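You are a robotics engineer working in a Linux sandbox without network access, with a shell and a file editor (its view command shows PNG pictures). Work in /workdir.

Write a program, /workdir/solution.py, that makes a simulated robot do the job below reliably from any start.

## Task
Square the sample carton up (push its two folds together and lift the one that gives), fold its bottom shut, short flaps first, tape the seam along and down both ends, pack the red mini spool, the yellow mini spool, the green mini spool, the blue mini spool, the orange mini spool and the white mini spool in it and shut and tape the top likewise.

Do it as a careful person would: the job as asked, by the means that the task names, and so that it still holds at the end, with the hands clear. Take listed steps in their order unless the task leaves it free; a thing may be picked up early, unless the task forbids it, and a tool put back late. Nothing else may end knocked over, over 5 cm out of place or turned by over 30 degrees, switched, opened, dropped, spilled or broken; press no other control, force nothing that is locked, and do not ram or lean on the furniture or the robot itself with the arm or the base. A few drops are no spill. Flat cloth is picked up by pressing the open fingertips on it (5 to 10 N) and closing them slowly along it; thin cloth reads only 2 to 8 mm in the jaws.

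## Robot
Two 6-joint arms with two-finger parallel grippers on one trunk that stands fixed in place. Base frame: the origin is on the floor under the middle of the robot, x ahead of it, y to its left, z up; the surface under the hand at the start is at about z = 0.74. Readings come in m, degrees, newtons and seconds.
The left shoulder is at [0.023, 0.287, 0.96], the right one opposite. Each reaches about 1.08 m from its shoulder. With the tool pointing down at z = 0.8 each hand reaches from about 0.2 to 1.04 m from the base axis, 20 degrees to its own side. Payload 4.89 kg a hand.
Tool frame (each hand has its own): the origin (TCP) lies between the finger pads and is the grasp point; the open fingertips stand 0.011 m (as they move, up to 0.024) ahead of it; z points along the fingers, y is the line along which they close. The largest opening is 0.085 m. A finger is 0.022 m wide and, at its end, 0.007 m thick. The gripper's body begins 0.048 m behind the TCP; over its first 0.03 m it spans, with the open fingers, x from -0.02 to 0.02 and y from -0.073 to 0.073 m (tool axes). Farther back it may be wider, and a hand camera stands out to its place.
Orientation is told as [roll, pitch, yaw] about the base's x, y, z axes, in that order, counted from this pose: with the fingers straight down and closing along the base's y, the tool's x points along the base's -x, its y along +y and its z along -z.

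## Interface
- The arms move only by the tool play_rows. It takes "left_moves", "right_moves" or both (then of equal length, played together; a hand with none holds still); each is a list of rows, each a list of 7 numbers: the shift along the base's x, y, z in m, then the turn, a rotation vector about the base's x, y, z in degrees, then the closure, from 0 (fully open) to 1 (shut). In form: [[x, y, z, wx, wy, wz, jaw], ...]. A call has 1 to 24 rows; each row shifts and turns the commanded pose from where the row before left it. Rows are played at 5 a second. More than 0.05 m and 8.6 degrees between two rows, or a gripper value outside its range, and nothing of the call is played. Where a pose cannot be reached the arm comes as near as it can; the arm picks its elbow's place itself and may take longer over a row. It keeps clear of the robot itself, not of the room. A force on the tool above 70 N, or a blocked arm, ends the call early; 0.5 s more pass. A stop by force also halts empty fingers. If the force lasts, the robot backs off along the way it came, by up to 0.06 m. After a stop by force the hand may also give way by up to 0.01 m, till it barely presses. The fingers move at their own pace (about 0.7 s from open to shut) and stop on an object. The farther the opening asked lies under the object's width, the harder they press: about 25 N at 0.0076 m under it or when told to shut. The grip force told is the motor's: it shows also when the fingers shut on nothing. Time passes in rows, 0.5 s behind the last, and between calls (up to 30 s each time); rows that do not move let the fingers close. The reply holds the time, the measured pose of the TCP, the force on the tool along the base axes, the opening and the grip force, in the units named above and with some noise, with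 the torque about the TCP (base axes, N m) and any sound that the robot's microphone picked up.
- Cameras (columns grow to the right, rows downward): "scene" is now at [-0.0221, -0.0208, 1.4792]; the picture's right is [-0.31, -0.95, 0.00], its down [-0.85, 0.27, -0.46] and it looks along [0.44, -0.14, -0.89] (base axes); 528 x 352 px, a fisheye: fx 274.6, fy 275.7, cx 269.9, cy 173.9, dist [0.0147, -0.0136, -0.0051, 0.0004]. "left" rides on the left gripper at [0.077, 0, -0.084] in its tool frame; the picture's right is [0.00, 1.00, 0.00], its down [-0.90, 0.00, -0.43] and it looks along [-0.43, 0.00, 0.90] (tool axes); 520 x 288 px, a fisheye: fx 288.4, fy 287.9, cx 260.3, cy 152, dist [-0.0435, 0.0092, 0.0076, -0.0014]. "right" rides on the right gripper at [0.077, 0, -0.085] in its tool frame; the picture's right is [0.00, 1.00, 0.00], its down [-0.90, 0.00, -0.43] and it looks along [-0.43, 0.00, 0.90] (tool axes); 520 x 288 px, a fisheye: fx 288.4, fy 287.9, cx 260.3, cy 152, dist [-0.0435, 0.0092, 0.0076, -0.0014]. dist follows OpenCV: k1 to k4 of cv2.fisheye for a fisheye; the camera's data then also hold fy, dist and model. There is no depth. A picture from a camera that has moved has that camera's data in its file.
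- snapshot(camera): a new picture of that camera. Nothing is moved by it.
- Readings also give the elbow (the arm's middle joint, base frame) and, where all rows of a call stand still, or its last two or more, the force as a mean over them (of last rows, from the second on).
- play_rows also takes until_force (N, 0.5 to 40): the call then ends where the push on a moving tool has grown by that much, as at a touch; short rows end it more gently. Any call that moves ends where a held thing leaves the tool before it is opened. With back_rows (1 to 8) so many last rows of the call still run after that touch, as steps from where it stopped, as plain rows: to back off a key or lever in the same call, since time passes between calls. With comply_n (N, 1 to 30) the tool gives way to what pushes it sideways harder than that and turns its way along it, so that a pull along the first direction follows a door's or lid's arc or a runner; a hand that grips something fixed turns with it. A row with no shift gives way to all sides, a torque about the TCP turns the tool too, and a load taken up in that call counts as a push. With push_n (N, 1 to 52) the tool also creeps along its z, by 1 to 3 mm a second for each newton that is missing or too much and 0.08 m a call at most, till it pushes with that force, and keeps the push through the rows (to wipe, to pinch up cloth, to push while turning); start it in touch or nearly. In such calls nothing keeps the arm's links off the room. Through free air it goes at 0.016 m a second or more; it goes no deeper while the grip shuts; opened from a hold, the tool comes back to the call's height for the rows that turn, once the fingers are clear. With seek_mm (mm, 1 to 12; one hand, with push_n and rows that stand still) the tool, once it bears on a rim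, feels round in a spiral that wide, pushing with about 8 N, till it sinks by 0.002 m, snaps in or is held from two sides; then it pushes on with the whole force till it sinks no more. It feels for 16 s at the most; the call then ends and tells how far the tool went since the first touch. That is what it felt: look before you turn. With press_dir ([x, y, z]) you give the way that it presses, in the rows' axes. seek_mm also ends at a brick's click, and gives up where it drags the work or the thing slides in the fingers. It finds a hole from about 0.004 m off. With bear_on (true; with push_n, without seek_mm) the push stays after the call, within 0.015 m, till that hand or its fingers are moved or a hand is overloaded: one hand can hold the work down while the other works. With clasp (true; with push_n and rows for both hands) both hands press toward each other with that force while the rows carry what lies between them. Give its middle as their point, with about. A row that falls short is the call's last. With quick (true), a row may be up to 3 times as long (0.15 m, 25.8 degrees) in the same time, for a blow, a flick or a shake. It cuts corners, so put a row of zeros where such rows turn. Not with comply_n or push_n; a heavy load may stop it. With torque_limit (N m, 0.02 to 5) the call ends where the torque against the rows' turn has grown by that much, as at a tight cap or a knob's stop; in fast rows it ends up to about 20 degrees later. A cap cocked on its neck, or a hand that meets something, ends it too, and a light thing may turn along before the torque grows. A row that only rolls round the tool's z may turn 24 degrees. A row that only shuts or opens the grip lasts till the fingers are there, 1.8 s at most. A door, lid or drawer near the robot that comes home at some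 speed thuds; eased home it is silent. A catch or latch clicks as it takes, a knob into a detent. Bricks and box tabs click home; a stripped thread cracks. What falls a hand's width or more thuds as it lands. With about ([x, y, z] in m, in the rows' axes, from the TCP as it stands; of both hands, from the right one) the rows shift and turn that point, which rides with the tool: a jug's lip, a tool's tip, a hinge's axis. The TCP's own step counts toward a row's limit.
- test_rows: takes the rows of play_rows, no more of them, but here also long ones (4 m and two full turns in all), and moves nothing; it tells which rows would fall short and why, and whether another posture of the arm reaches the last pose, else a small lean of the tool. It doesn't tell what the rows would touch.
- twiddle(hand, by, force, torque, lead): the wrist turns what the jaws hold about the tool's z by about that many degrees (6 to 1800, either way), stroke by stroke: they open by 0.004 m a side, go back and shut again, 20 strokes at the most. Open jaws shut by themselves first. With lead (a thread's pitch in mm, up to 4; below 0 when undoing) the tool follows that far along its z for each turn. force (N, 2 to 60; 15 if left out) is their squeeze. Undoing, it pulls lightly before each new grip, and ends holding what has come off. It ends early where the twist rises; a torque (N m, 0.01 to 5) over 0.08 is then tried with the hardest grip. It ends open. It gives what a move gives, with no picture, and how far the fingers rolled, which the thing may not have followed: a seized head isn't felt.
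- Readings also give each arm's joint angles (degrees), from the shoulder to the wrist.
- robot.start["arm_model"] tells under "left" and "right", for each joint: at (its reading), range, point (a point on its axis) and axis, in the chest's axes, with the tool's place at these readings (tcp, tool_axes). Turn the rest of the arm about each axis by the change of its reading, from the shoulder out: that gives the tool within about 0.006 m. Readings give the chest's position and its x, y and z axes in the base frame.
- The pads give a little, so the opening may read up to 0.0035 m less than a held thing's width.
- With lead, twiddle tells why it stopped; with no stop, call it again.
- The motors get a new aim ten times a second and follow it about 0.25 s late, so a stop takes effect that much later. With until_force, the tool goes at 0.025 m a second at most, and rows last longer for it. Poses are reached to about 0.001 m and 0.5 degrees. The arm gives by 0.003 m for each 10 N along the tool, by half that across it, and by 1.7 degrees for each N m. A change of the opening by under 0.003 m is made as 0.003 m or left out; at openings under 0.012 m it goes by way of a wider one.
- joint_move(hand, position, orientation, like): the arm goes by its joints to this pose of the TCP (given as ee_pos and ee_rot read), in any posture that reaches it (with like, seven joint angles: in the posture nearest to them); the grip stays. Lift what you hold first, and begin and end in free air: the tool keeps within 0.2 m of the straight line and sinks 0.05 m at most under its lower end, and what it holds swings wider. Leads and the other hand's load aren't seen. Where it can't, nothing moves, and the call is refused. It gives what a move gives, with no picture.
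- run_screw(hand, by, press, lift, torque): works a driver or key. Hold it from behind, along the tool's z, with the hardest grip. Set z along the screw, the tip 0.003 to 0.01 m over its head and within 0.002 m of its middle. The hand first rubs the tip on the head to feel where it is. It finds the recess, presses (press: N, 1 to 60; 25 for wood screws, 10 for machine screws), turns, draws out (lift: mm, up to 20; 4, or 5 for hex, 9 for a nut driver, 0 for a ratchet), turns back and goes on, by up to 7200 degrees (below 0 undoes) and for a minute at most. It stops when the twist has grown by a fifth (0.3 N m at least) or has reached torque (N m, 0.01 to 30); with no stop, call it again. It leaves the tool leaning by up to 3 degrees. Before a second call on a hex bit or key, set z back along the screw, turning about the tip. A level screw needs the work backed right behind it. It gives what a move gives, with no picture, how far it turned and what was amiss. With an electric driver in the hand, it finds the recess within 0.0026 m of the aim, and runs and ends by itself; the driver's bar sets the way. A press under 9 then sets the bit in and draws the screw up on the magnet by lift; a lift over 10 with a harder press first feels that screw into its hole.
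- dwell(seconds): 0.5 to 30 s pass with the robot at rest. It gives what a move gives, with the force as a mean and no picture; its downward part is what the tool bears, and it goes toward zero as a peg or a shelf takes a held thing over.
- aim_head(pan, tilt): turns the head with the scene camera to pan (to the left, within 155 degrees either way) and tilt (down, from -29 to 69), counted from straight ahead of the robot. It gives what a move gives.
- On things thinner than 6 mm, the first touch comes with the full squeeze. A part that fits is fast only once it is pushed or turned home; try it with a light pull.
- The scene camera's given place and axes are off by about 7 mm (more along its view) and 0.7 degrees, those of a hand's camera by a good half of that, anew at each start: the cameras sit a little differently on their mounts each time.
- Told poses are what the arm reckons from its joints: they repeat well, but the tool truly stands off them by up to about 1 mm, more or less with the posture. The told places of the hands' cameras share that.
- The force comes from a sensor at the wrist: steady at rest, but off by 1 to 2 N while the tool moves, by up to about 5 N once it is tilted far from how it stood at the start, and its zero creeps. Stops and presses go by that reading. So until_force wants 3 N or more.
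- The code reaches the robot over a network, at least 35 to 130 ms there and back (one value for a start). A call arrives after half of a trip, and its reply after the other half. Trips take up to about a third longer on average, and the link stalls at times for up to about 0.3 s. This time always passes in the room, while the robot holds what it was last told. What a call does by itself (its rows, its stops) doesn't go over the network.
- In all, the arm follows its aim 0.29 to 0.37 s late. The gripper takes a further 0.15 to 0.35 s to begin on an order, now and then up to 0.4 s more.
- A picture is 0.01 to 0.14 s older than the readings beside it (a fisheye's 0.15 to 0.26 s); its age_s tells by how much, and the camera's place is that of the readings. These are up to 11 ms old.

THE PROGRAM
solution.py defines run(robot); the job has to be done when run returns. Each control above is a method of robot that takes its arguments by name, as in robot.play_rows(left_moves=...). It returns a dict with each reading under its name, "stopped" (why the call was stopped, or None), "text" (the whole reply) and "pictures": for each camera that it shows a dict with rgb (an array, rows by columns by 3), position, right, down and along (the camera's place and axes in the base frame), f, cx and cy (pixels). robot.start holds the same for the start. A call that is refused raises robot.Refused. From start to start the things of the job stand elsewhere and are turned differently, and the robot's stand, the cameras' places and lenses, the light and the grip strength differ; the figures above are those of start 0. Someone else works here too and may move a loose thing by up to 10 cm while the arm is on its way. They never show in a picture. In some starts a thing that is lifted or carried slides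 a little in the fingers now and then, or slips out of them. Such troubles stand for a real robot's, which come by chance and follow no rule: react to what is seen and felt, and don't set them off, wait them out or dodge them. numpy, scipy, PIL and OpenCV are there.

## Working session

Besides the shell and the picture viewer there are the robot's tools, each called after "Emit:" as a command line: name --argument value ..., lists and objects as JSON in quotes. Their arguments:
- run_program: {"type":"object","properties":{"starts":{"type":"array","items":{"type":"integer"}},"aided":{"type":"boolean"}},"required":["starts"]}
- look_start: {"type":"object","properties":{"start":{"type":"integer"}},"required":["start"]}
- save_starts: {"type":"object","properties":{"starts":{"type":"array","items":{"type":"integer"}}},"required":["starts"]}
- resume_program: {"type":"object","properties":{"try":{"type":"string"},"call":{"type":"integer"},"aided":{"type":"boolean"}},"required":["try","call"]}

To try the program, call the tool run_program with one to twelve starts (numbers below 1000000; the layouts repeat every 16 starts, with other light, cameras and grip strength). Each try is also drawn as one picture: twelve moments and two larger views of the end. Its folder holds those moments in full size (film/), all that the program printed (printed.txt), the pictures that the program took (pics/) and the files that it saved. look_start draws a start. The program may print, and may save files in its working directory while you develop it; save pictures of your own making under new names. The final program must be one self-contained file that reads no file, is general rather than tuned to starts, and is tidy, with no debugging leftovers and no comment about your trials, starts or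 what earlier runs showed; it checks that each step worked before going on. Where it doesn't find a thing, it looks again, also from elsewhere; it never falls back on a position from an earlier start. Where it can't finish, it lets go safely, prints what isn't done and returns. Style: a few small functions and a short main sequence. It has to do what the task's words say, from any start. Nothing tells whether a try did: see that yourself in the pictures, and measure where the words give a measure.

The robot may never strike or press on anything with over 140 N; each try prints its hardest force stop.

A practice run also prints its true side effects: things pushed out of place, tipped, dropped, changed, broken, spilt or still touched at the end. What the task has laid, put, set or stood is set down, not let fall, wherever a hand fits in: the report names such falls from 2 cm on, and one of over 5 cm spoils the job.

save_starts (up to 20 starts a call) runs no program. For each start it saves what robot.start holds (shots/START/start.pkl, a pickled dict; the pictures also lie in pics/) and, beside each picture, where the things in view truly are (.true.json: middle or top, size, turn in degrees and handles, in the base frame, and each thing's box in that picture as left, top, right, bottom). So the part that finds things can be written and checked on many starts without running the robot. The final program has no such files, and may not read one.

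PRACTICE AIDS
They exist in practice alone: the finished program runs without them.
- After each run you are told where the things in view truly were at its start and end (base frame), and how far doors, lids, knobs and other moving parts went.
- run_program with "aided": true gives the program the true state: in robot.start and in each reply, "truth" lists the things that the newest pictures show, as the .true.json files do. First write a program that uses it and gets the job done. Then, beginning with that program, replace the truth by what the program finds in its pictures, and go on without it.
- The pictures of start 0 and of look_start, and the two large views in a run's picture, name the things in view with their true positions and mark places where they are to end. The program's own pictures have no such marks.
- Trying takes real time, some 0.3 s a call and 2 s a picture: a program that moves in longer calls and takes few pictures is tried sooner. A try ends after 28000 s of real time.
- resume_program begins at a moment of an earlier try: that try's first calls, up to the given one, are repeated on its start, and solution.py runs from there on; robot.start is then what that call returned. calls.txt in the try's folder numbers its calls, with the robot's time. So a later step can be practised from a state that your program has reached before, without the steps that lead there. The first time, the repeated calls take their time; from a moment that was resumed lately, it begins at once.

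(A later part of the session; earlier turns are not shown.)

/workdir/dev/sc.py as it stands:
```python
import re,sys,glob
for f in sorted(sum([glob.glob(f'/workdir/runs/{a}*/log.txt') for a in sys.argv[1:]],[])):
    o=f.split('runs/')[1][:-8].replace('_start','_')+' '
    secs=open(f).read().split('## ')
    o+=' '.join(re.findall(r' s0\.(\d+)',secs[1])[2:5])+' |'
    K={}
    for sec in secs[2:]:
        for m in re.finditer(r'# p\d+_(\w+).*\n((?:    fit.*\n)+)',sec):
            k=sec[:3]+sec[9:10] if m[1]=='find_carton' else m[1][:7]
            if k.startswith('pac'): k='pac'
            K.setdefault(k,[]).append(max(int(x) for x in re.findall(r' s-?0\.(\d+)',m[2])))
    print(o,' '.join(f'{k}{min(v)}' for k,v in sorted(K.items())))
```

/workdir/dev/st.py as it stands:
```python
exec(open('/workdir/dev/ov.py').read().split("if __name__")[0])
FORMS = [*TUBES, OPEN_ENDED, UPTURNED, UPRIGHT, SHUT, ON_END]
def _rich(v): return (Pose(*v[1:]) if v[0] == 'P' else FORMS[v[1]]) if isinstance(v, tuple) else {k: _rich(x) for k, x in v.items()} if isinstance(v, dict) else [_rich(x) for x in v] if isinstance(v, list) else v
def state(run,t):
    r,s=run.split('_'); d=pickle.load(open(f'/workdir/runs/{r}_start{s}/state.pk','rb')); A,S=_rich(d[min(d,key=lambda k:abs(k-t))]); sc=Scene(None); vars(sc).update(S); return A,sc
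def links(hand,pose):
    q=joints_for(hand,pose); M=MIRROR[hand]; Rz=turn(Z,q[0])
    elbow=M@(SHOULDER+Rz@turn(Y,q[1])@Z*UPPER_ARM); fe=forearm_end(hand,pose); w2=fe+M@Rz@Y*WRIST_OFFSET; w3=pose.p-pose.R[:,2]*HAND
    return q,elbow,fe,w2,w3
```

Emit:
run_program --starts '[147,148,149,150,151,152,153,154,155,156,157,158]'

```text
start 147: the program ran to its end; ended at 949 s after 393 calls; force stops 0; side effects: none; picture: runs/065_start147/film.png
truly, at the start (base frame, m): sample carton middle [0.661, -0.163, 0.742], turned -89.0 degrees; mini spool middle [0.559, 0.085, 0.759], turned 96.0 degrees; sample carton inside top [0.616, -0.163, 0.828], turned -89.0 degrees; mini spool middle [0.566, 0.24, 0.759], turned -167.0 degrees; mini spool middle [0.657, 0.06, 0.759], turned -83.0 degrees; mini spool middle [0.761, 0.228, 0.759], turned -79.0 degrees; mini spool middle [0.791, -0.001, 0.759], turned 161.0 degrees; mini spool middle [0.884, 0.065, 0.759], turned 129.0 degrees; sample carton back bottom flap middle [0.57, -0.334, 0.752], turned to 0.0 degrees (shut 90.0, open 0.0); sample carton back wall middle [0.664, -0.332, 0.752], turned to 178.0 degrees (shut 90.0, open 0.0); sample carton front bottom flap middle [0.567, -0.164, 0.742], turned to 0.0 degrees (shut 90.0, open 0.0); sample carton left bottom flap middle [0.57, -0.129, 0.749], turned to 0.0 degrees (shut 90.0, open 0.0); sample carton left wall middle [0.66, -0.127, 0.749], turned to 2.0 degrees (shut 90.0, open 0.0); sample carton back top flap middle [0.758, -0.331, 0.752], turned to 0.0 degrees (shut 90.0, open 0.0); sample carton front top flap middle [0.755, -0.161, 0.742], turned to 0.0 degrees (shut 90.0, open 0.0); sample carton left top flap middle [0.75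, -0.126, 0.749], turned to 0.0 degrees (shut 90.0, open 0.0)
truly, at the end (base frame, m): sample carton middle [0.61, -0.27, 0.792], turned 145.0 degrees; sample carton front top flap middle [0.635, -0.235, 0.843], turned to 90.2 degrees (shut 90.0, open 0.0); sample carton left top flap middle [0.727, -0.244, 0.839], turned to 90.0 degrees (shut 90.0, open 0.0); red tape gun middle [0.678, -0.584, 0.769], turned 17.0 degrees; sample carton right top flap middle [0.596, -0.156, 0.839], turned to 90.0 degrees (shut 90.0, open 0.0); sample carton back top flap middle [0.688, -0.166, 0.843], turned to 90.3 degrees (shut 90.0, open 0.0); sample carton right wall middle [0.561, -0.131, 0.792], turned to 91.5 degrees (shut 90.0, open 0.0)
truly, parts that move: sample carton back bottom flap turns from 90 (shut) to 0 (open) degrees: 0 at the start, 0 to 90.3 on the way, 90 at the end; sample carton back wall turns from 90 (shut) to 0 (open) degrees: 178 at the start, 47.5 to 178 on the way, 88.5 at the end; sample carton front bottom flap turns from 90 (shut) to 0 (open) degrees: 0 at the start, 0 to 90.3 on the way, 90 at the end; sample carton left bottom flap turns from 90 (shut) to 0 (open) degrees: 0 at the start, 0 to 91.3 on the way, 89.7 at the end; sample carton left wall turns from 90 (shut) to 0 (open) degrees: 2 at the start, 2 to 132.5 on the way, 91.5 at the end; sample carton back top flap turns from 90 (shut) to 0 (open) degrees: 0 at the start, 0 to 90.3 on the way, 90.3 at the end; sample carton front top flap turns from 90 (shut) to 0 (open) degrees: 0 at the start, -0.5 to 90.3 on the way, 90.2 at the end; sample carton left top flap turns from 90 (shut) to 0 (open) degrees: 0 at the start, 0 to 90.9 on the way, 90 at the end

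start 148: the program ran to its end; ended at 965 s after 403 calls; force stops 0; side effects: none; picture: runs/065_start148/film.png
truly, at the start (base frame, m): sample carton middle [0.675, -0.165, 0.742], turned -90.0 degrees; mini spool middle [0.729, 0.193, 0.759], turned 178.0 degrees; sample carton inside top [0.63, -0.165, 0.828], turned -90.0 degrees; mini spool middle [0.643, 0.21, 0.759], turned 109.0 degrees; mini spool middle [0.68, 0.03, 0.759], turned -90.0 degrees; mini spool middle [0.553, 0.123, 0.759], turned -73.0 degrees; mini spool middle [0.852, -0.004, 0.759], turned 62.0 degrees; mini spool middle [0.812, 0.164, 0.759], turned 75.0 degrees; sample carton left bottom flap middle [0.585, -0.13, 0.749], turned to 0.0 degrees (shut 90.0, open 0.0); sample carton front bottom flap middle [0.581, -0.165, 0.742], turned to 0.0 degrees (shut 90.0, open 0.0); sample carton left wall middle [0.675, -0.13, 0.749], turned to 2.0 degrees (shut 90.0, open 0.0); sample carton back bottom flap middle [0.581, -0.335, 0.752], turned to 0.0 degrees (shut 90.0, open 0.0); sample carton back wall middle [0.675, -0.335, 0.752], turned to 178.0 degrees (shut 90.0, open 0.0); sample carton left top flap middle [0.765, -0.13, 0.749], turned to 0.0 degrees (shut 90.0, open 0.0); sample carton front top flap middle [0.769, -0.165, 0.742], turned to 0.0 degrees (shut 90.0, open 0.0); sample carton back top flap middle [0.769, -0.335, 0.752], turned to 0.0 degrees (shut 90.0, open 0.0)
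truly, at the end (base frame, m): sample carton middle [0.609, -0.271, 0.792], turned 145.0 degrees; sample carton front top flap middle [0.634, -0.236, 0.843], turned to 90.2 degrees (shut 90.0, open 0.0); sample carton left top flap middle [0.726, -0.245, 0.839], turned to 90.0 degrees (shut 90.0, open 0.0); sample carton right top flap middle [0.595, -0.157, 0.839], turned to 90.0 degrees (shut 90.0, open 0.0); red tape gun middle [0.685, -0.591, 0.769], turned 5.0 degrees; sample carton back top flap middle [0.687, -0.166, 0.843], turned to 90.3 degrees (shut 90.0, open 0.0); sample carton right wall middle [0.56, -0.132, 0.792], turned to 91.5 degrees (shut 90.0, open 0.0)
truly, parts that move: sample carton left bottom flap turns from 90 (shut) to 0 (open) degrees: 0 at the start, 0 to 90.6 on the way, 89.7 at the end; sample carton front bottom flap turns from 90 (shut) to 0 (open) degrees: 0 at the start, -1.5 to 90.3 on the way, 90 at the end; sample carton left wall turns from 90 (shut) to 0 (open) degrees: 2 at the start, 2 to 131.9 on the way, 91.5 at the end; sample carton back bottom flap turns from 90 (shut) to 0 (open) degrees: 0 at the start, -0.5 to 90.3 on the way, 90 at the end; sample carton back wall turns from 90 (shut) to 0 (open) degrees: 178 at the start, 48.1 to 178 on the way, 88.5 at the end; sample carton left top flap turns from 90 (shut) to 0 (open) degrees: 0 at the start, 0 to 90.3 on the way, 90 at the end; sample carton front top flap turns from 90 (shut) to 0 (open) degrees: 0 at the start, -0.7 to 90.3 on the way, 90.2 at the end; sample carton back top flap turns from 90 (shut) to 0 (open) degrees: 0 at the start, 0 to 90.3 on the way, 90.3 at the end
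Trouble: the spool is not where it was

start 149: the program ran to its end; ended at 1006 s after 412 calls; force stops 0; side effects: none; picture: runs/065_start149/film.png
truly, at the start (base frame, m): sample carton middle [0.706, -0.094, 0.742], turned -122.0 degrees; mini spool middle [0.668, 0.34, 0.759], turned 159.0 degrees; sample carton inside top [0.668, -0.071, 0.828], turned -122.0 degrees; mini spool middle [0.62, 0.213, 0.759], turned 60.0 degrees; mini spool middle [0.535, 0.026, 0.759], turned 92.0 degrees; mini spool middle [0.573, 0.12, 0.759], turned 180.0 degrees; mini spool middle [0.76, 0.13, 0.759], turned -64.0 degrees; mini spool middle [0.756, 0.321, 0.759], turned 179.0 degrees; sample carton back wall middle [0.617, -0.239, 0.752], turned to 178.0 degrees (shut 90.0, open 0.0); sample carton back bottom flap middle [0.537, -0.19, 0.752], turned to 0.0 degrees (shut 90.0, open 0.0); sample carton back top flap middle [0.697, -0.288, 0.752], turned to 0.0 degrees (shut 90.0, open 0.0); sample carton right bottom flap middle [0.522, -0.222, 0.745], turned to -0.0 degrees (shut 90.0, open 0.0); sample carton front bottom flap middle [0.626, -0.045, 0.742], turned to 0.0 degrees (shut 90.0, open 0.0); sample carton left wall middle [0.725, -0.065, 0.749], turned to 2.0 degrees (shut 90.0, open 0.0); sample carton left bottom flap middle [0.648, -0.017, 0.749], turned to 0.0 degrees (shut 90.0, open 0.0); sample carton front top flap middle [0.786, -0.144, 0.742], turned to 0.0 degrees (shut 90.0, open 0.0)
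truly, at the end (base frame, m): sample carton middle [0.611, -0.23, 0.792], turned 146.0 degrees; sample carton front top flap middle [0.635, -0.194, 0.843], turned to 90.2 degrees (shut 90.0, open 0.0); red tape gun middle [0.686, -0.51, 0.769], turned 12.0 degrees; sample carton right top flap middle [0.596, -0.116, 0.839], turned to 90.0 degrees (shut 90.0, open 0.0); sample carton back top flap middle [0.688, -0.125, 0.843], turned to 90.3 degrees (shut 90.0, open 0.0)
truly, parts that move: sample carton back wall turns from 90 (shut) to 0 (open) degrees: 178 at the start, 47.9 to 178 on the way, 88.5 at the end; sample carton back bottom flap turns from 90 (shut) to 0 (open) degrees: 0 at the start, 0 to 90.3 on the way, 90 at the end; sample carton back top flap turns from 90 (shut) to 0 (open) degrees: 0 at the start, 0 to 90.3 on the way, 90.3 at the end; sample carton right bottom flap turns from 90 (shut) to 0 (open) degrees: -0 at the start, -0 to 91.5 on the way, 89.7 at the end; sample carton front bottom flap turns from 90 (shut) to 0 (open) degrees: 0 at the start, -1.2 to 90.3 on the way, 90 at the end; sample carton left wall turns from 90 (shut) to 0 (open) degrees: 2 at the start, 2 to 132.1 on the way, 91.5 at the end; sample carton left bottom flap turns from 90 (shut) to 0 (open) degrees: 0 at the start, 0 to 91.4 on the way, 89.7 at the end; sample carton front top flap turns from 90 (shut) to 0 (open) degrees: 0 at the start, -0.6 to 90.3 on the way, 90.2 at the end
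Trouble: the carton is not square

start 150: the program ran to its end; ended at 1108 s after 455 calls; force stops 0; side effects: none; picture: runs/065_start150/film.png
truly, at the start (base frame, m): sample carton middle [0.873, -0.07, 0.742], turned -98.0 degrees; mini spool middle [0.868, 0.221, 0.759], turned -89.0 degrees; sample carton inside top [0.829, -0.064, 0.828], turned -98.0 degrees; mini spool middle [0.721, 0.219, 0.759], turned 152.0 degrees; mini spool middle [0.696, 0.335, 0.759], turned -169.0 degrees; mini spool middle [0.85, 0.351, 0.759], turned -51.0 degrees; mini spool middle [0.828, 0.137, 0.759], turned 147.0 degrees; mini spool middle [0.936, 0.131, 0.759], turned 153.0 degrees; sample carton back bottom flap middle [0.756, -0.225, 0.752], turned to 0.0 degrees (shut 90.0, open 0.0); sample carton right bottom flap middle [0.755, -0.26, 0.745], turned to -0.0 degrees (shut 90.0, open 0.0); sample carton front bottom flap middle [0.78, -0.057, 0.742], turned to 0.0 degrees (shut 90.0, open 0.0); sample carton left bottom flap middle [0.789, -0.022, 0.749], turned to 0.0 degrees (shut 90.0, open 0.0); sample carton back wall middle [0.849, -0.238, 0.752], turned to 178.0 degrees (shut 90.0, open 0.0); sample carton left wall middle [0.878, -0.035, 0.749], turned to 2.0 degrees (shut 90.0, open 0.0); sample carton back top flap middle [0.942, -0.251, 0.752], turned to 0.0 degrees (shut 90.0, open 0.0); red tape gun middle [0.792, -0.487, 0.769], turned -4.0 degrees
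truly, at the end (base frame, m): sample carton middle [0.624, -0.218, 0.792], turned 143.0 degrees; sample carton front top flap middle [0.65, -0.184, 0.843], turned to 90.2 degrees (shut 90.0, open 0.0); sample carton right top flap middle [0.614, -0.104, 0.839], turned to 90.0 degrees (shut 90.0, open 0.0); red tape gun middle [0.792, -0.488, 0.769], turned -4.0 degrees
truly, parts that move: sample carton back bottom flap turns from 90 (shut) to 0 (open) degrees: 0 at the start, -0.5 to 90.3 on the way, 90 at the end; sample carton right bottom flap turns from 90 (shut) to 0 (open) degrees: -0 at the start, -0 to 90 on the way, 89.7 at the end; sample carton front bottom flap turns from 90 (shut) to 0 (open) degrees: 0 at the start, -1.5 to 90.3 on the way, 90 at the end; sample carton left bottom flap turns from 90 (shut) to 0 (open) degrees: 0 at the start, 0 to 90.2 on the way, 89.7 at the end; sample carton back wall turns from 90 (shut) to 0 (open) degrees: 178 at the start, 48.5 to 178 on the way, 88.6 at the end; sample carton left wall turns from 90 (shut) to 0 (open) degrees: 2 at the start, 2 to 131.5 on the way, 91.4 at the end; sample carton back top flap turns from 90 (shut) to 0 (open) degrees: 0 at the start, -0.1 to 90.3 on the way, 90.3 at the end; sample carton right wall turns from 90 (shut) to 0 (open) degrees: 2 at the start, 2 to 92.1 on the way, 91.4 at the end
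Trouble: the hand missed the spool
Trouble: the left hand lost what it carried
Trouble: the left hand lost what it carried

start 151: the program ran to its end; ended at 1012 s after 405 calls; force stops 0; side effects: none; picture: runs/065_start151/film.png
truly, at the start (base frame, m): sample carton middle [0.825, -0.165, 0.742], turned -90.0 degrees; mini spool middle [0.931, 0.107, 0.759], turned -167.0 degrees; sample carton inside top [0.78, -0.165, 0.828], turned -90.0 degrees; mini spool middle [0.693, 0.148, 0.759], turned -39.0 degrees; mini spool middle [1.014, 0.006, 0.759], turned -145.0 degrees; mini spool middle [1.018, 0.143, 0.759], turned -116.0 degrees; mini spool middle [0.883, 0.016, 0.759], turned 12.0 degrees; mini spool middle [0.826, 0.098, 0.759], turned 131.0 degrees; sample carton back bottom flap middle [0.731, -0.335, 0.752], turned to 0.0 degrees (shut 90.0, open 0.0); sample carton front bottom flap middle [0.731, -0.165, 0.742], turned to 0.0 degrees (shut 90.0, open 0.0); sample carton left bottom flap middle [0.735, -0.13, 0.749], turned to 0.0 degrees (shut 90.0, open 0.0); sample carton back wall middle [0.825, -0.335, 0.752], turned to 178.0 degrees (shut 90.0, open 0.0); sample carton left wall middle [0.825, -0.13, 0.749], turned to 2.0 degrees (shut 90.0, open 0.0); sample carton back top flap middle [0.919, -0.335, 0.752], turned to 0.0 degrees (shut 90.0, open 0.0); sample carton front top flap middle [0.919, -0.165, 0.742], turned to 0.0 degrees (shut 90.0, open 0.0); sample carton left top flap middle [0.915, -0.13, 0.749], turned to 0.0 degrees (shut 90.0, open 0.0)
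truly, at the end (base frame, m): sample carton middle [0.688, -0.179, 0.792], turned 145.0 degrees; sample carton front top flap middle [0.713, -0.143, 0.843], turned to 90.2 degrees (shut 90.0, open 0.0)
truly, parts that move: sample carton back bottom flap turns from 90 (shut) to 0 (open) degrees: 0 at the start, -0.1 to 90.3 on the way, 90 at the end; sample carton front bottom flap turns from 90 (shut) to 0 (open) degrees: 0 at the start, -1.5 to 90.3 on the way, 90 at the end; sample carton left bottom flap turns from 90 (shut) to 0 (open) degrees: 0 at the start, 0 to 90.8 on the way, 89.7 at the end; sample carton back wall turns from 90 (shut) to 0 (open) degrees: 178 at the start, 48.5 to 178 on the way, 88.6 at the end; sample carton left wall turns from 90 (shut) to 0 (open) degrees: 2 at the start, 2 to 131.5 on the way, 91.4 at the end; sample carton back top flap turns from 90 (shut) to 0 (open) degrees: 0 at the start, 0 to 90.3 on the way, 90.3 at the end; sample carton front top flap turns from 90 (shut) to 0 (open) degrees: 0 at the start, -0.5 to 90.3 on the way, 90.2 at the end; sample carton left top flap turns from 90 (shut) to 0 (open) degrees: 0 at the start, 0 to 90.4 on the way, 90 at the end
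Trouble: the carton is not square

start 152: the program ran to its end; ended at 1203 s after 458 calls; force stops 0; side effects: none; picture: runs/065_start152/film.png
truly, at the start (base frame, m): sample carton middle [0.725, -0.215, 0.742], turned -90.0 degrees; mini spool middle [0.602, 0.102, 0.759], turned 5.0 degrees; sample carton inside top [0.68, -0.215, 0.828], turned -90.0 degrees; mini spool middle [0.677, 0.169, 0.759], turned 82.0 degrees; mini spool middle [0.834, 0.042, 0.759], turned -109.0 degrees; mini spool middle [0.819, 0.137, 0.759], turned 52.0 degrees; mini spool middle [0.919, -0.021, 0.759], turned -143.0 degrees; mini spool middle [0.903, 0.124, 0.759], turned -7.0 degrees; sample carton front bottom flap middle [0.631, -0.215, 0.742], turned to 0.0 degrees (shut 90.0, open 0.0); sample carton left bottom flap middle [0.635, -0.18, 0.749], turned to 0.0 degrees (shut 90.0, open 0.0); sample carton back bottom flap middle [0.631, -0.385, 0.752], turned to 0.0 degrees (shut 90.0, open 0.0); sample carton left wall middle [0.725, -0.18, 0.749], turned to 2.0 degrees (shut 90.0, open 0.0); sample carton back wall middle [0.725, -0.385, 0.752], turned to 178.0 degrees (shut 90.0, open 0.0); sample carton left top flap middle [0.815, -0.18, 0.749], turned to 0.0 degrees (shut 90.0, open 0.0); sample carton front top flap middle [0.819, -0.215, 0.742], turned to 0.0 degrees (shut 90.0, open 0.0); sample carton back top flap middle [0.819, -0.385, 0.752], turned to 0.0 degrees (shut 90.0, open 0.0)
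truly, at the end (base frame, m): sample carton middle [0.613, -0.272, 0.792], turned 146.0 degrees; sample carton front top flap middle [0.637, -0.237, 0.843], turned to 90.2 degrees (shut 90.0, open 0.0); sample carton left top flap middle [0.729, -0.245, 0.839], turned to 90.0 degrees (shut 90.0, open 0.0); sample carton right top flap middle [0.598, -0.158, 0.839], turned to 90.0 degrees (shut 90.0, open 0.0); sample carton back top flap middle [0.69, -0.167, 0.843], turned to 90.3 degrees (shut 90.0, open 0.0); sample carton right wall middle [0.563, -0.133, 0.792], turned to 91.3 degrees (shut 90.0, open 0.0); red tape gun middle [0.736, -0.64, 0.769], turned 5.0 degrees
truly, parts that move: sample carton front bottom flap turns from 90 (shut) to 0 (open) degrees: 0 at the start, -1.5 to 90.3 on the way, 90 at the end; sample carton left bottom flap turns from 90 (shut) to 0 (open) degrees: 0 at the start, 0 to 90.8 on the way, 89.7 at the end; sample carton back bottom flap turns from 90 (shut) to 0 (open) degrees: 0 at the start, -0.5 to 90.3 on the way, 90 at the end; sample carton left wall turns from 90 (shut) to 0 (open) degrees: 2 at the start, 2 to 132 on the way, 91.3 at the end; sample carton back wall turns from 90 (shut) to 0 (open) degrees: 178 at the start, 48 to 178 on the way, 88.7 at the end; sample carton left top flap turns from 90 (shut) to 0 (open) degrees: 0 at the start, 0 to 90.5 on the way, 90 at the end; sample carton front top flap turns from 90 (shut) to 0 (open) degrees: 0 at the start, -0.7 to 90.3 on the way, 90.2 at the end; sample carton back top flap turns from 90 (shut) to 0 (open) degrees: 0 at the start, 0 to 90.3 on the way, 90.3 at the end
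Trouble: the right hand lost what it carried

start 153: the program ran to its end; ended at 960 s after 393 calls; force stops 0; side effects: none; picture: runs/065_start153/film.png
truly, at the start (base frame, m): sample carton middle [0.794, -0.257, 0.742], turned -76.0 degrees; mini spool middle [0.704, 0.05, 0.759], turned 18.0 degrees; sample carton inside top [0.751, -0.267, 0.828], turned -76.0 degrees; mini spool middle [0.68, 0.139, 0.759], turned -102.0 degrees; mini spool middle [0.914, 0.033, 0.759], turned 73.0 degrees; mini spool middle [0.929, 0.141, 0.759], turned -68.0 degrees; mini spool middle [0.768, -0.04, 0.759], turned -142.0 degrees; mini spool middle [0.815, 0.055, 0.759], turned 60.0 degrees; sample carton left bottom flap middle [0.698, -0.244, 0.749], turned to 0.0 degrees (shut 90.0, open 0.0); sample carton front bottom flap middle [0.703, -0.279, 0.742], turned to 0.0 degrees (shut 90.0, open 0.0); sample carton left wall middle [0.785, -0.223, 0.749], turned to 2.0 degrees (shut 90.0, open 0.0); sample carton back bottom flap middle [0.743, -0.444, 0.752], turned to 0.0 degrees (shut 90.0, open 0.0); sample carton back wall middle [0.835, -0.422, 0.752], turned to 178.0 degrees (shut 90.0, open 0.0); sample carton left top flap middle [0.873, -0.201, 0.749], turned to 0.0 degrees (shut 90.0, open 0.0); sample carton front top flap middle [0.885, -0.234, 0.742], turned to 0.0 degrees (shut 90.0, open 0.0); sample carton back top flap middle [0.926, -0.399, 0.752], turned to 0.0 degrees (shut 90.0, open 0.0)
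truly, at the end (base frame, m): sample carton middle [0.636, -0.245, 0.792], turned 144.0 degrees; sample carton front top flap middle [0.661, -0.21, 0.843], turned to 90.2 degrees (shut 90.0, open 0.0); sample carton right top flap middle [0.624, -0.131, 0.839], turned to 90.0 degrees (shut 90.0, open 0.0); sample carton back top flap middle [0.716, -0.142, 0.843], turned to 90.3 degrees (shut 90.0, open 0.0)
truly, parts that move: sample carton left bottom flap turns from 90 (shut) to 0 (open) degrees: 0 at the start, 0 to 90.5 on the way, 89.7 at the end; sample carton front bottom flap turns from 90 (shut) to 0 (open) degrees: 0 at the start, -1.5 to 90.3 on the way, 90 at the end; sample carton left wall turns from 90 (shut) to 0 (open) degrees: 2 at the start, 2 to 131.4 on the way, 91.4 at the end; sample carton back bottom flap turns from 90 (shut) to 0 (open) degrees: 0 at the start, 0 to 90.3 on the way, 90 at the end; sample carton back wall turns from 90 (shut) to 0 (open) degrees: 178 at the start, 48.6 to 178 on the way, 88.6 at the end; sample carton left top flap turns from 90 (shut) to 0 (open) degrees: 0 at the start, 0 to 91.2 on the way, 90 at the end; sample carton front top flap turns from 90 (shut) to 0 (open) degrees: 0 at the start, -0.6 to 90.3 on the way, 90.2 at the end; sample carton back top flap turns from 90 (shut) to 0 (open) degrees: 0 at the start, 0 to 90.3 on the way, 90.3 at the end

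start 154: the program ran to its end; ended at 970 s after 416 calls; force stops 0; side effects: none; picture: runs/065_start154/film.png
truly, at the start (base frame, m): sample carton middle [0.72, -0.08, 0.742], turned -84.0 degrees; mini spool middle [0.547, 0.117, 0.759], turned 57.0 degrees; sample carton inside top [0.675, -0.084, 0.828], turned -84.0 degrees; mini spool middle [0.864, 0.261, 0.759], turned -122.0 degrees; mini spool middle [0.676, 0.1, 0.759], turned 169.0 degrees; mini spool middle [0.751, 0.13, 0.759], turned 172.0 degrees; mini spool middle [0.838, 0.116, 0.759], turned -176.0 degrees; mini spool middle [0.66, 0.29, 0.759], turned -160.0 degrees; sample carton back bottom flap middle [0.645, -0.259, 0.752], turned to 0.0 degrees (shut 90.0, open 0.0); sample carton back wall middle [0.738, -0.248, 0.752], turned to 178.0 degrees (shut 90.0, open 0.0); sample carton front bottom flap middle [0.626, -0.09, 0.742], turned to 0.0 degrees (shut 90.0, open 0.0); sample carton left bottom flap middle [0.626, -0.054, 0.749], turned to 0.0 degrees (shut 90.0, open 0.0); sample carton left wall middle [0.716, -0.045, 0.749], turned to 2.0 degrees (shut 90.0, open 0.0); sample carton back top flap middle [0.831, -0.238, 0.752], turned to 0.0 degrees (shut 90.0, open 0.0); sample carton front top flap middle [0.813, -0.069, 0.742], turned to 0.0 degrees (shut 90.0, open 0.0); sample carton left top flap middle [0.805, -0.035, 0.749], turned to 0.0 degrees (shut 90.0, open 0.0)
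truly, at the end (base frame, m): sample carton middle [0.612, -0.218, 0.792], turned 146.0 degrees; red tape gun middle [0.686, -0.489, 0.769], turned 5.0 degrees; sample carton front top flap middle [0.637, -0.182, 0.843], turned to 90.2 degrees (shut 90.0, open 0.0); sample carton right top flap middle [0.597, -0.104, 0.839], turned to 90.0 degrees (shut 90.0, open 0.0)
truly, parts that move: sample carton back bottom flap turns from 90 (shut) to 0 (open) degrees: 0 at the start, 0 to 90.3 on the way, 90 at the end; sample carton back wall turns from 90 (shut) to 0 (open) degrees: 178 at the start, 48.5 to 178 on the way, 88.5 at the end; sample carton front bottom flap turns from 90 (shut) to 0 (open) degrees: 0 at the start, -1.5 to 90.3 on the way, 90 at the end; sample carton left bottom flap turns from 90 (shut) to 0 (open) degrees: 0 at the start, 0 to 90.6 on the way, 89.7 at the end; sample carton left wall turns from 90 (shut) to 0 (open) degrees: 2 at the start, 2 to 131.5 on the way, 91.5 at the end; sample carton back top flap turns from 90 (shut) to 0 (open) degrees: 0 at the start, 0 to 90.3 on the way, 90.3 at the end; sample carton front top flap turns from 90 (shut) to 0 (open) degrees: 0 at the start, -0.8 to 90.3 on the way, 90.2 at the end; sample carton left top flap turns from 90 (shut) to 0 (open) degrees: 0 at the start, 0 to 90.9 on the way, 90 at the end
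Trouble: the hand missed the spool

start 155: the program ran to its end; ended at 1352 s after 518 calls; force stops 0; side effects: none; picture: runs/065_start155/film.png
truly, at the start (base frame, m): mini spool middle [0.704, -0.062, 0.759], turned -114.0 degrees; sample carton inside top [0.817, -0.17, 0.828], turned -116.0 degrees; mini spool middle [0.771, 0.199, 0.759], turned -158.0 degrees; mini spool middle [0.947, 0.162, 0.759], turned -32.0 degrees; mini spool middle [0.734, 0.059, 0.759], turned 171.0 degrees; mini spool middle [0.919, -0.002, 0.759], turned -12.0 degrees; mini spool middle [0.832, 0.071, 0.759], turned -87.0 degrees; sample carton back bottom flap middle [0.698, -0.3, 0.752], turned to 0.0 degrees (shut 90.0, open 0.0); sample carton right bottom flap middle [0.685, -0.333, 0.745], turned to -0.0 degrees (shut 90.0, open 0.0); sample carton front bottom flap middle [0.773, -0.148, 0.742], turned to 0.0 degrees (shut 90.0, open 0.0); sample carton left bottom flap middle [0.792, -0.118, 0.749], turned to 0.0 degrees (shut 90.0, open 0.0); sample carton back wall middle [0.782, -0.342, 0.752], turned to 178.0 degrees (shut 90.0, open 0.0); sample carton left wall middle [0.873, -0.159, 0.749], turned to 2.0 degrees (shut 90.0, open 0.0); sample carton back top flap middle [0.866, -0.384, 0.752], turned to 0.0 degrees (shut 90.0, open 0.0); sample carton front top flap middle [0.941, -0.232, 0.742], turned to 0.0 degrees (shut 90.0, open 0.0); sample carton left top flap middle [0.953, -0.199, 0.749], turned to 0.0 degrees (shut 90.0, open 0.0)
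truly, at the end (base frame, m): sample carton middle [0.692, -0.178, 0.792], turned 145.0 degrees; sample carton front top flap middle [0.716, -0.142, 0.843], turned to 90.2 degrees (shut 90.0, open 0.0)
truly, parts that move: sample carton back bottom flap turns from 90 (shut) to 0 (open) degrees: 0 at the start, 0 to 90.3 on the way, 90 at the end; sample carton right bottom flap turns from 90 (shut) to 0 (open) degrees: -0 at the start, -0 to 91.1 on the way, 89.7 at the end; sample carton front bottom flap turns from 90 (shut) to 0 (open) degrees: 0 at the start, -1.5 to 90.3 on the way, 90 at the end; sample carton left bottom flap turns from 90 (shut) to 0 (open) degrees: 0 at the start, 0 to 91.2 on the way, 89.7 at the end; sample carton back wall turns from 90 (shut) to 0 (open) degrees: 178 at the start, 48.1 to 178 on the way, 88.6 at the end; sample carton left wall turns from 90 (shut) to 0 (open) degrees: 2 at the start, 2 to 131.9 on the way, 91.4 at the end; sample carton back top flap turns from 90 (shut) to 0 (open) degrees: 0 at the start, -0.1 to 90.3 on the way, 90.3 at the end; sample carton front top flap turns from 90 (shut) to 0 (open) degrees: 0 at the start, -0.6 to 90.3 on the way, 90.2 at the end
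Trouble: the left hand lost what it carried
Trouble: the right hand lost what it carried
Trouble: the left hand lost what it carried

start 156: the program ran to its end; ended at 1072 s after 455 calls; force stops 0; side effects: none; picture: runs/065_start156/film.png
truly, at the start (base frame, m): sample carton middle [0.811, -0.193, 0.742], turned -112.0 degrees; mini spool middle [0.821, 0.121, 0.759], turned 25.0 degrees; sample carton inside top [0.77, -0.176, 0.828], turned -112.0 degrees; mini spool middle [0.639, 0.073, 0.759], turned 154.0 degrees; mini spool middle [0.757, 0.015, 0.759], turned -53.0 degrees; mini spool middle [0.751, 0.212, 0.759], turned 14.0 degrees; mini spool middle [0.862, 0.004, 0.759], turned -66.0 degrees; mini spool middle [0.848, 0.223, 0.759], turned -180.0 degrees; sample carton back bottom flap middle [0.66, -0.315, 0.752], turned to 0.0 degrees (shut 90.0, open 0.0); sample carton right bottom flap middle [0.651, -0.349, 0.745], turned to -0.0 degrees (shut 90.0, open 0.0); sample carton back wall middle [0.747, -0.35, 0.752], turned to 178.0 degrees (shut 90.0, open 0.0); sample carton front bottom flap middle [0.724, -0.157, 0.742], turned to 0.0 degrees (shut 90.0, open 0.0); sample carton left bottom flap middle [0.741, -0.126, 0.749], turned to 0.0 degrees (shut 90.0, open 0.0); sample carton left wall middle [0.825, -0.16, 0.749], turned to 2.0 degrees (shut 90.0, open 0.0); sample carton back top flap middle [0.834, -0.385, 0.752], turned to 0.0 degrees (shut 90.0, open 0.0); sample carton front top flap middle [0.898, -0.228, 0.742], turned to 0.0 degrees (shut 90.0, open 0.0)
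truly, at the end (base frame, m): sample carton middle [0.638, -0.236, 0.792], turned 145.0 degrees; sample carton front top flap middle [0.663, -0.2, 0.843], turned to 90.2 degrees (shut 90.0, open 0.0); sample carton right top flap middle [0.625, -0.121, 0.839], turned to 90.0 degrees (shut 90.0, open 0.0); red tape gun middle [0.772, -0.581, 0.769], turned -4.0 degrees
truly, parts that move: sample carton back bottom flap turns from 90 (shut) to 0 (open) degrees: 0 at the start, 0 to 90.3 on the way, 90 at the end; sample carton right bottom flap turns from 90 (shut) to 0 (open) degrees: -0 at the start, -0 to 90.3 on the way, 89.7 at the end; sample carton back wall turns from 90 (shut) to 0 (open) degrees: 178 at the start, 48.3 to 178 on the way, 88.8 at the end; sample carton front bottom flap turns from 90 (shut) to 0 (open) degrees: 0 at the start, -1.3 to 90.3 on the way, 90 at the end; sample carton left bottom flap turns from 90 (shut) to 0 (open) degrees: 0 at the start, 0 to 90.6 on the way, 89.7 at the end; sample carton left wall turns from 90 (shut) to 0 (open) degrees: 2 at the start, 2 to 131.7 on the way, 91.2 at the end; sample carton back top flap turns from 90 (shut) to 0 (open) degrees: 0 at the start, 0 to 90.3 on the way, 90.3 at the end; sample carton front top flap turns from 90 (shut) to 0 (open) degrees: 0 at the start, -0.7 to 90.3 on the way, 90.2 at the end
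Trouble: the hand missed the spool
Trouble: the left hand lost what it carried

start 157: the program ran to its end; ended at 983 s after 402 calls; force stops 0; side effects: none; picture: runs/065_start157/film.png
truly, at the start (base frame, m): sample carton middle [0.728, -0.187, 0.742], turned -82.0 degrees; mini spool middle [0.712, 0.269, 0.759], turned -101.0 degrees; sample carton inside top [0.684, -0.193, 0.828], turned -82.0 degrees; mini spool middle [0.646, 0.018, 0.759], turned -133.0 degrees; mini spool middle [0.746, 0.056, 0.759], turned -79.0 degrees; mini spool middle [0.799, 0.185, 0.759], turned 144.0 degrees; mini spool middle [0.832, 0.019, 0.759], turned 27.0 degrees; mini spool middle [0.92, 0.147, 0.759], turned 59.0 degrees; sample carton back bottom flap middle [0.659, -0.368, 0.752], turned to 0.0 degrees (shut 90.0, open 0.0); sample carton front bottom flap middle [0.636, -0.2, 0.742], turned to 0.0 degrees (shut 90.0, open 0.0); sample carton back wall middle [0.752, -0.355, 0.752], turned to 178.0 degrees (shut 90.0, open 0.0); sample carton left bottom flap middle [0.635, -0.165, 0.749], turned to 0.0 degrees (shut 90.0, open 0.0); sample carton left wall middle [0.724, -0.152, 0.749], turned to 2.0 degrees (shut 90.0, open 0.0); sample carton back top flap middle [0.845, -0.343, 0.752], turned to 0.0 degrees (shut 90.0, open 0.0); sample carton front top flap middle [0.821, -0.174, 0.742], turned to 0.0 degrees (shut 90.0, open 0.0); sample carton left top flap middle [0.813, -0.14, 0.749], turned to 0.0 degrees (shut 90.0, open 0.0)
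truly, at the end (base frame, m): sample carton middle [0.638, -0.236, 0.792], turned 145.0 degrees; sample carton front top flap middle [0.663, -0.201, 0.843], turned to 90.2 degrees (shut 90.0, open 0.0); sample carton right top flap middle [0.624, -0.122, 0.839], turned to 90.0 degrees (shut 90.0, open 0.0)
truly, parts that move: sample carton back bottom flap turns from 90 (shut) to 0 (open) degrees: 0 at the start, 0 to 90.3 on the way, 90 at the end; sample carton front bottom flap turns from 90 (shut) to 0 (open) degrees: 0 at the start, -1.5 to 90.3 on the way, 90 at the end; sample carton back wall turns from 90 (shut) to 0 (open) degrees: 178 at the start, 48.1 to 178 on the way, 88.6 at the end; sample carton left bottom flap turns from 90 (shut) to 0 (open) degrees: 0 at the start, 0 to 90.4 on the way, 89.7 at the end; sample carton left wall turns from 90 (shut) to 0 (open) degrees: 2 at the start, 2 to 131.9 on the way, 91.4 at the end; sample carton back top flap turns from 90 (shut) to 0 (open) degrees: 0 at the start, 0 to 90.3 on the way, 90.3 at the end; sample carton front top flap turns from 90 (shut) to 0 (open) degrees: 0 at the start, -0.6 to 90.3 on the way, 90.2 at the end; sample carton left top flap turns from 90 (shut) to 0 (open) degrees: 0 at the start, 0 to 90.8 on the way, 90 at the end

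start 158: the program ran to its end; ended at 1060 s after 447 calls; force stops 0; side effects: none; picture: runs/065_start158/film.png
truly, at the start (base frame, m): sample carton middle [0.825, -0.115, 0.742], turned -90.0 degrees; mini spool middle [0.696, 0.059, 0.759], turned 140.0 degrees; sample carton inside top [0.78, -0.115, 0.828], turned -90.0 degrees; mini spool middle [0.677, 0.216, 0.759], turned 155.0 degrees; mini spool middle [0.787, 0.271, 0.759], turned 60.0 degrees; mini spool middle [0.831, 0.064, 0.759], turned 135.0 degrees; mini spool middle [0.765, 0.166, 0.759], turned 10.0 degrees; mini spool middle [1.019, 0.18, 0.759], turned -14.0 degrees; sample carton back bottom flap middle [0.731, -0.285, 0.752], turned to 0.0 degrees (shut 90.0, open 0.0); sample carton back wall middle [0.825, -0.285, 0.752], turned to 178.0 degrees (shut 90.0, open 0.0); sample carton front bottom flap middle [0.731, -0.115, 0.742], turned to 0.0 degrees (shut 90.0, open 0.0); sample carton left bottom flap middle [0.735, -0.08, 0.749], turned to 0.0 degrees (shut 90.0, open 0.0); sample carton left wall middle [0.825, -0.08, 0.749], turned to 2.0 degrees (shut 90.0, open 0.0); sample carton back top flap middle [0.919, -0.285, 0.752], turned to 0.0 degrees (shut 90.0, open 0.0); sample carton front top flap middle [0.919, -0.115, 0.742], turned to 0.0 degrees (shut 90.0, open 0.0); sample carton left top flap middle [0.915, -0.08, 0.749], turned to 0.0 degrees (shut 90.0, open 0.0)
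truly, at the end (base frame, m): sample carton middle [0.686, -0.179, 0.792], turned 145.0 degrees; sample carton front top flap middle [0.711, -0.143, 0.843], turned to 90.2 degrees (shut 90.0, open 0.0)
truly, parts that move: sample carton back bottom flap turns from 90 (shut) to 0 (open) degrees: 0 at the start, 0 to 90.3 on the way, 90 at the end; sample carton back wall turns from 90 (shut) to 0 (open) degrees: 178 at the start, 48.1 to 178 on the way, 88.5 at the end; sample carton front bottom flap turns from 90 (shut) to 0 (open) degrees: 0 at the start, -1.5 to 90.3 on the way, 90 at the end; sample carton left bottom flap turns from 90 (shut) to 0 (open) degrees: 0 at the start, 0 to 91.3 on the way, 89.7 at the end; sample carton left wall turns from 90 (shut) to 0 (open) degrees: 2 at the start, 2 to 131.9 on the way, 91.5 at the end; sample carton back top flap turns from 90 (shut) to 0 (open) degrees: 0 at the start, 0 to 90.3 on the way, 90.3 at the end; sample carton front top flap turns from 90 (shut) to 0 (open) degrees: 0 at the start, -0.5 to 90.3 on the way, 90.2 at the end; sample carton left top flap turns from 90 (shut) to 0 (open) degrees: 0 at the start, 0 to 91.3 on the way, 90 at the end
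Trouble: the spool is not where it was
Trouble: the left hand lost what it carried
```

```bash
cd /workdir; cp -r src /tmp/src_065; python3 dev/gs.py 065; python3 dev/lw.py 065 | cut -c1-200; python3 dev/sc.py 065; python3 dev/tp.py 065 147 148 149 150 151 152 153 154 155 156 157 158
```

```text
065_152 bottom tape_seam. r[852 -462 976] edge[0.53 0.28] lying(0.92,-0.37,-157)s0.44 lying(0.83,-0.49,-150)s0.44 lying(0.71,-0.65,-0)s0.52
065_155 bottom tape_seam. r[957 -390 1039] edge[0.63 0.33] back(1.11,-0.37,114)s0.42 back(0.80,-0.65,38)s0.50 stand(0.80,-0.65,19)s0.50
147 bot  -1,-4 -1,-5 <-3 0 -1 0> -2,-5 ....-4,-5 -3,9rrr -2,8rr <0 0 1 -1> -3,6rrrrr <0 2 1 -1> -2,-4 ..6,-3 7,-3rr -2,-4s  [0.44 0.42 0.4 ] [0.42 0.44 0.43]
147 top  0,-5 0,-5 <-2 0 1 -0> 0,-4 .....-5,-4r -2,7rsrrr -2,8rr <0 1 -1 -0> -2,5rrrrr <0 1 0 -0> 1,-2 .7,-4 7,-2rrsrr -1,-4s  [0.41 0.41 0.39] [0.41 0.41 0.39]
148 bot  0,-4 -0,-4 <-2 1 0 -0> 0,-3 .......-5,-3 -1,7rrr -1,6rr <0 1 0 0> -0,3rrrrr <-1 2 0 0> 2,-4 .7,-4r 8,-3rr 1,-4s  [0.21 0.23 0.21] [0.46 0.45 0.44]
148 top  0,-4 0,-4 <-3 1 1 0> 0,-3 ......-4,-4r -1,7rsrrr -1,8rr <0 1 0 -1> 0,4rrrrr <0 2 0 0> 2,-4 .7,-4 8,-4rrsrr 2,-4s  [0.16 0.16 0.16] [0.41 0.4 0.39]
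149 bot  -1,-10 -0,-10 <0 0 2 0> -1,-9 ...-6,-9 -2,2rrr -3,2rr <0 1 0 0> -2,-2rrrrr <1 1 -1 -0> 2,-11 .7,-10 8,-10rr 0,-11s  [0.39 0.39 0.41] [0.51 0.51 0.51]
149 top  0,-10 0,-10 <-1 0 1 0> -0,-10 .....-6,-10 -3,2rsrrr -2,3rr <0 0 0 -0> -1,-2rrrrrr <0 1 0 -0> 1,-11r .7,-10 8,-10rrsrr -1,-11s  [0.44 0.43 0.41] [0.44 0.43 0.43]
150 bot  0,-5 0,-5 <-1 0 -2 0> -1,-4 ....-6,-5 -2,6rrr -2,6rr <0 1 0 -0> -1,2rrrrrr <0 2 0 -0> 2,-6r .9,-5 10,-4rr 0,-5s  [0.41 0.38 0.39] [0.51 0.5 0.5 ]
150 top  0,-5 -1,-5 <15 1 -16 6> -1,-4 .....-5,-4r -1,5rsrrr -2,11 -3,10rr <0 1 0 0> -0,4rrrrr <0 2 0 0> 0,-5r .7,-5 8,-4rrsrr 0,-5s  [0.39 0.39 0.38] [0.49 0.48 0.49]
151 bot  1,-7 2,-6 <0 1 -4 2> 1,-6 ...-3,-6 -0,6rrr 0,8rr <-1 0 0 -0> 2,2rrrrr <0 3 0 -0> 3,-5 .9,-5r 8,-4rr 3,-6s  [0.38 0.37 0.36] [0.47 0.48 0.47]
151 top  1,-7 1,-6 <1 0 -2 2> 2,-5 .....-3,-6r 0,6rsrrr 1,6rr <-1 1 0 0> 2,1rrrrr <0 2 0 -1> 4,-5 .9,-5r 10,-5rrsr 3,-6s  [0.46 0.43 0.42] [0.52 0.52 0.5 ]
152 bot  1,-5 1,0o0  
152 bot  1,-4 1,-5 <-1 0 -2 0> 1,-4 .....-4,-4 -1,8rrr -1,7rr <-1 0 1 -1> 1,4rrrrr <-1 3 0 -0> 3,-3 ..8,-3 8,-2o23rr 1,-4s  [0.13 0.15 0.15] [0.42 0.43 0.44]
152 top  0,-5 0,-4 <-2 1 0 -0> 0,-4 ......-5,-4r -1,5rsrrr -1,10 -1,11rr <-1 0 1 -1> 0,7rrrrrr <-1 3 0 -0> 2,-3 ..7,-4r 6,-3o23rrsrr 0,-4s  [0.08 0.05 0.06] [0.43 0.41 0.44] [0.21 0.28 0.28]
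153 bot  2,-2 2,-2 <-2 -1 1 -1> 2,-2 .....-3,-2 0,11rrr 0,11rr <0 -1 0 0> 0,5o23rrrrr <0 0 -1 0> 4,-4 .9,-3 10,-2rr 2,-3s  [0.28 0.23 0.25] [0.44 0.42 0.44]
153 top  2,-2o23 2,-3o23 <-2 -1 2 -1> 2,-2o23 ......-3,-2o23r 0,12o23rsrrr 1,10o23rr <1 -1 0 -0> 1,3rrrrrr <-1 0 0 0> 4,-3o23 .9,-3 9,-2o23rrsrr 2,-3o23s  [0.19 0.2 0.16] [0.46 0.46 0.47]
154 bot  2,-6 2,-5 <-1 0 1 -0> 0,-5 ....-2,-5 -0,5rrr -0,7rr <0 1 1 -1> 2,2rrrrr <-1 2 0 -0> 1,-5 ..8,-4o23 7,-4o24rr 1,-5s  [0.38 0.37 0.36] [0.53 0.51 0.52]
154 top  2,-5 1,-5 <-2 0 1 0> 1,-4 ......-4,-5 -1,6rsrrr -1,6rr <1 1 0 -1> -0,2rrrrr <-1 1 1 -1> 1,-4 ...7,-4o23 8,-3o24rrsrr 1,-6s  [0.37 0.33 0.32] [0.46 0.45 0.46]
155 bot  -4,-5 -3,-1o0  
155 bot  -4,-4 -4,-5 <0 0 2 -1> -4,-5 ....-8,-4 -6,8rrr -5,9rr <0 0 1 -1> -5,4rrrrr <0 2 0 -1> -3,-4 1,-4r 3,-3rr -4,-3s  [0.44 0.44 0.44] [0.48 0.49 0.5 ]
155 top  -3,-4 -4,-5 <1 -1 -2 1> -4,-4 .....-9,-4r -4,8rsrrr -4,7rr <0 -1 0 -0> -4,5rrrrrr <0 1 1 -0> 0,-4 3,-4r 3,-3rrsr -2,-4s  [0.44 0.41 0.41] [0.46 0.44 0.45]
156 bot  3,-6 3,-5 <0 -2 -1 0> 3,-5 ...-2,-5 0,4rrr 0,6rr <0 -1 0 -0> 1,3rrrrr <0 0 0 0> 4,-4 .10,-3 11,-3rr 1,-4s  [0.42 0.41 0.4 ] [0.5 0.51 0.53]
156 top  2,-5 2,-6 <0 -2 -1 0> 2,-5 ...-2,-5 0,5rsrrr 0,5rr <1 0 -1 -1> 0,3rrrrr <0 0 1 -0> 2,-4 ..10,-4 11,-3rrsrr 2,-4s  [0.43 0.43 0.39] [0.46 0.47 0.47]
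157 bot  -0,-1 -1,-1 <1 0 -2 1> -1,-1 .....-6,0 -2,11rrr -1,10rr <0 1 0 -0> 1,6rrrrr <0 2 0 -0> 1,-2 ..8,-2r 8,-1o23rr 1,-2s  [0.41 0.42 0.41] [0.5 0.51 0.51]
157 top  -1,-2 0,-2 <1 0 -2 1> 0,-1 .....-5,0r -1,9rsrrr 0,11rr <0 1 0 0> 1,5o23rrrrrr <0 3 0 -1> 2,-2 .8,-2r 8,-1o23rrsrr 1,-2o23s  [0.42 0.41 0.41] [0.49 0.48 0.49]
158 bot  0,-2 1,-2 <-2 1 -1 0> 0,-2 .....-3,-1 -1,10rr -1,9rr <0 1 0 -0> 1,9rrrrr <0 3 0 -0> 3,-2r .8,-1 9,0rr 1,-2s  [0.46 0.44 0.44] [0.52 0.52 0.53]
158 top  1,-2 0,-1 <0 1 -4 2> 0,-1 ......-5,-1 -1,8rsrrr -1,15 -2,15rr <0 1 0 -1> -1,7o23rrrrrr <-1 4 0 -0> 2,-2 .6,-1r 8,0rrsrr 0,-2s  [0.46 0.46 0.44] [0.51 0.5 0.51]
065_147 64 52 63 | folb51 folt52 gun_in_64 gun_und62 pac49 spool_u57 sque35 stab35 tapb46 tapt48 turp48
065_148 67 47 65 | folb47 folt45 gun_in_59 gun_und65 pac44 spool_u23 sque30 stab30 tapb44 tapt42 turp44
065_149 56 59 66 | folb46 folt54 gun_in_64 gun_und64 pac48 spool_u48 sque29 stab37 tapb46 tapt47 turp48
065_150 63 53 67 | folb52 folt51 gun_in_58 gun_und64 pac51 spool_u52 sque37 stab36 tapb48 tapt49 turp51
065_151 50 59 59 | folb55 folt54 gun_in_57 gun_und64 pac50 spool_u50 sque35 stab36 tapb51 tapt45 turp51
065_152 62 54 65 | find_gu44 folb51 folt50 gun_in_54 gun_und64 pac49 spool_u57 sque32 stab33 tapb42 tapt46 turp50
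065_153 58 63 61 | folb52 folt52 gun_in_53 gun_und58 pac45 spool_u48 sque39 stab39 tapb37 tapt48 turp53
065_154 67 53 65 | folb48 folt46 gun_in_62 gun_und63 pac45 spool_u51 sque39 stab39 tapb38 tapt42 turp45
065_155 54 51 60 | find_gu34 folb54 folt51 gun_in_61 gun_und66 pac46 spool_u40 sque38 stab41 tapb37 tapt48 turp51
065_156 58 48 62 | folb53 folt49 gun_in_60 gun_und66 pac48 spool_u60 sque38 stab36 tapb43 tapt43 turp50
065_157 56 51 62 | folb55 folt54 gun_in_63 gun_und66 pac51 spool_u49 sque41 stab41 tapb45 tapt47 turp53
065_158 57 54 64 | folb54 folt47 gun_in_62 gun_und64 pac47 spool_u26 sque38 stab40 tapb46 tapt50 turp52
```

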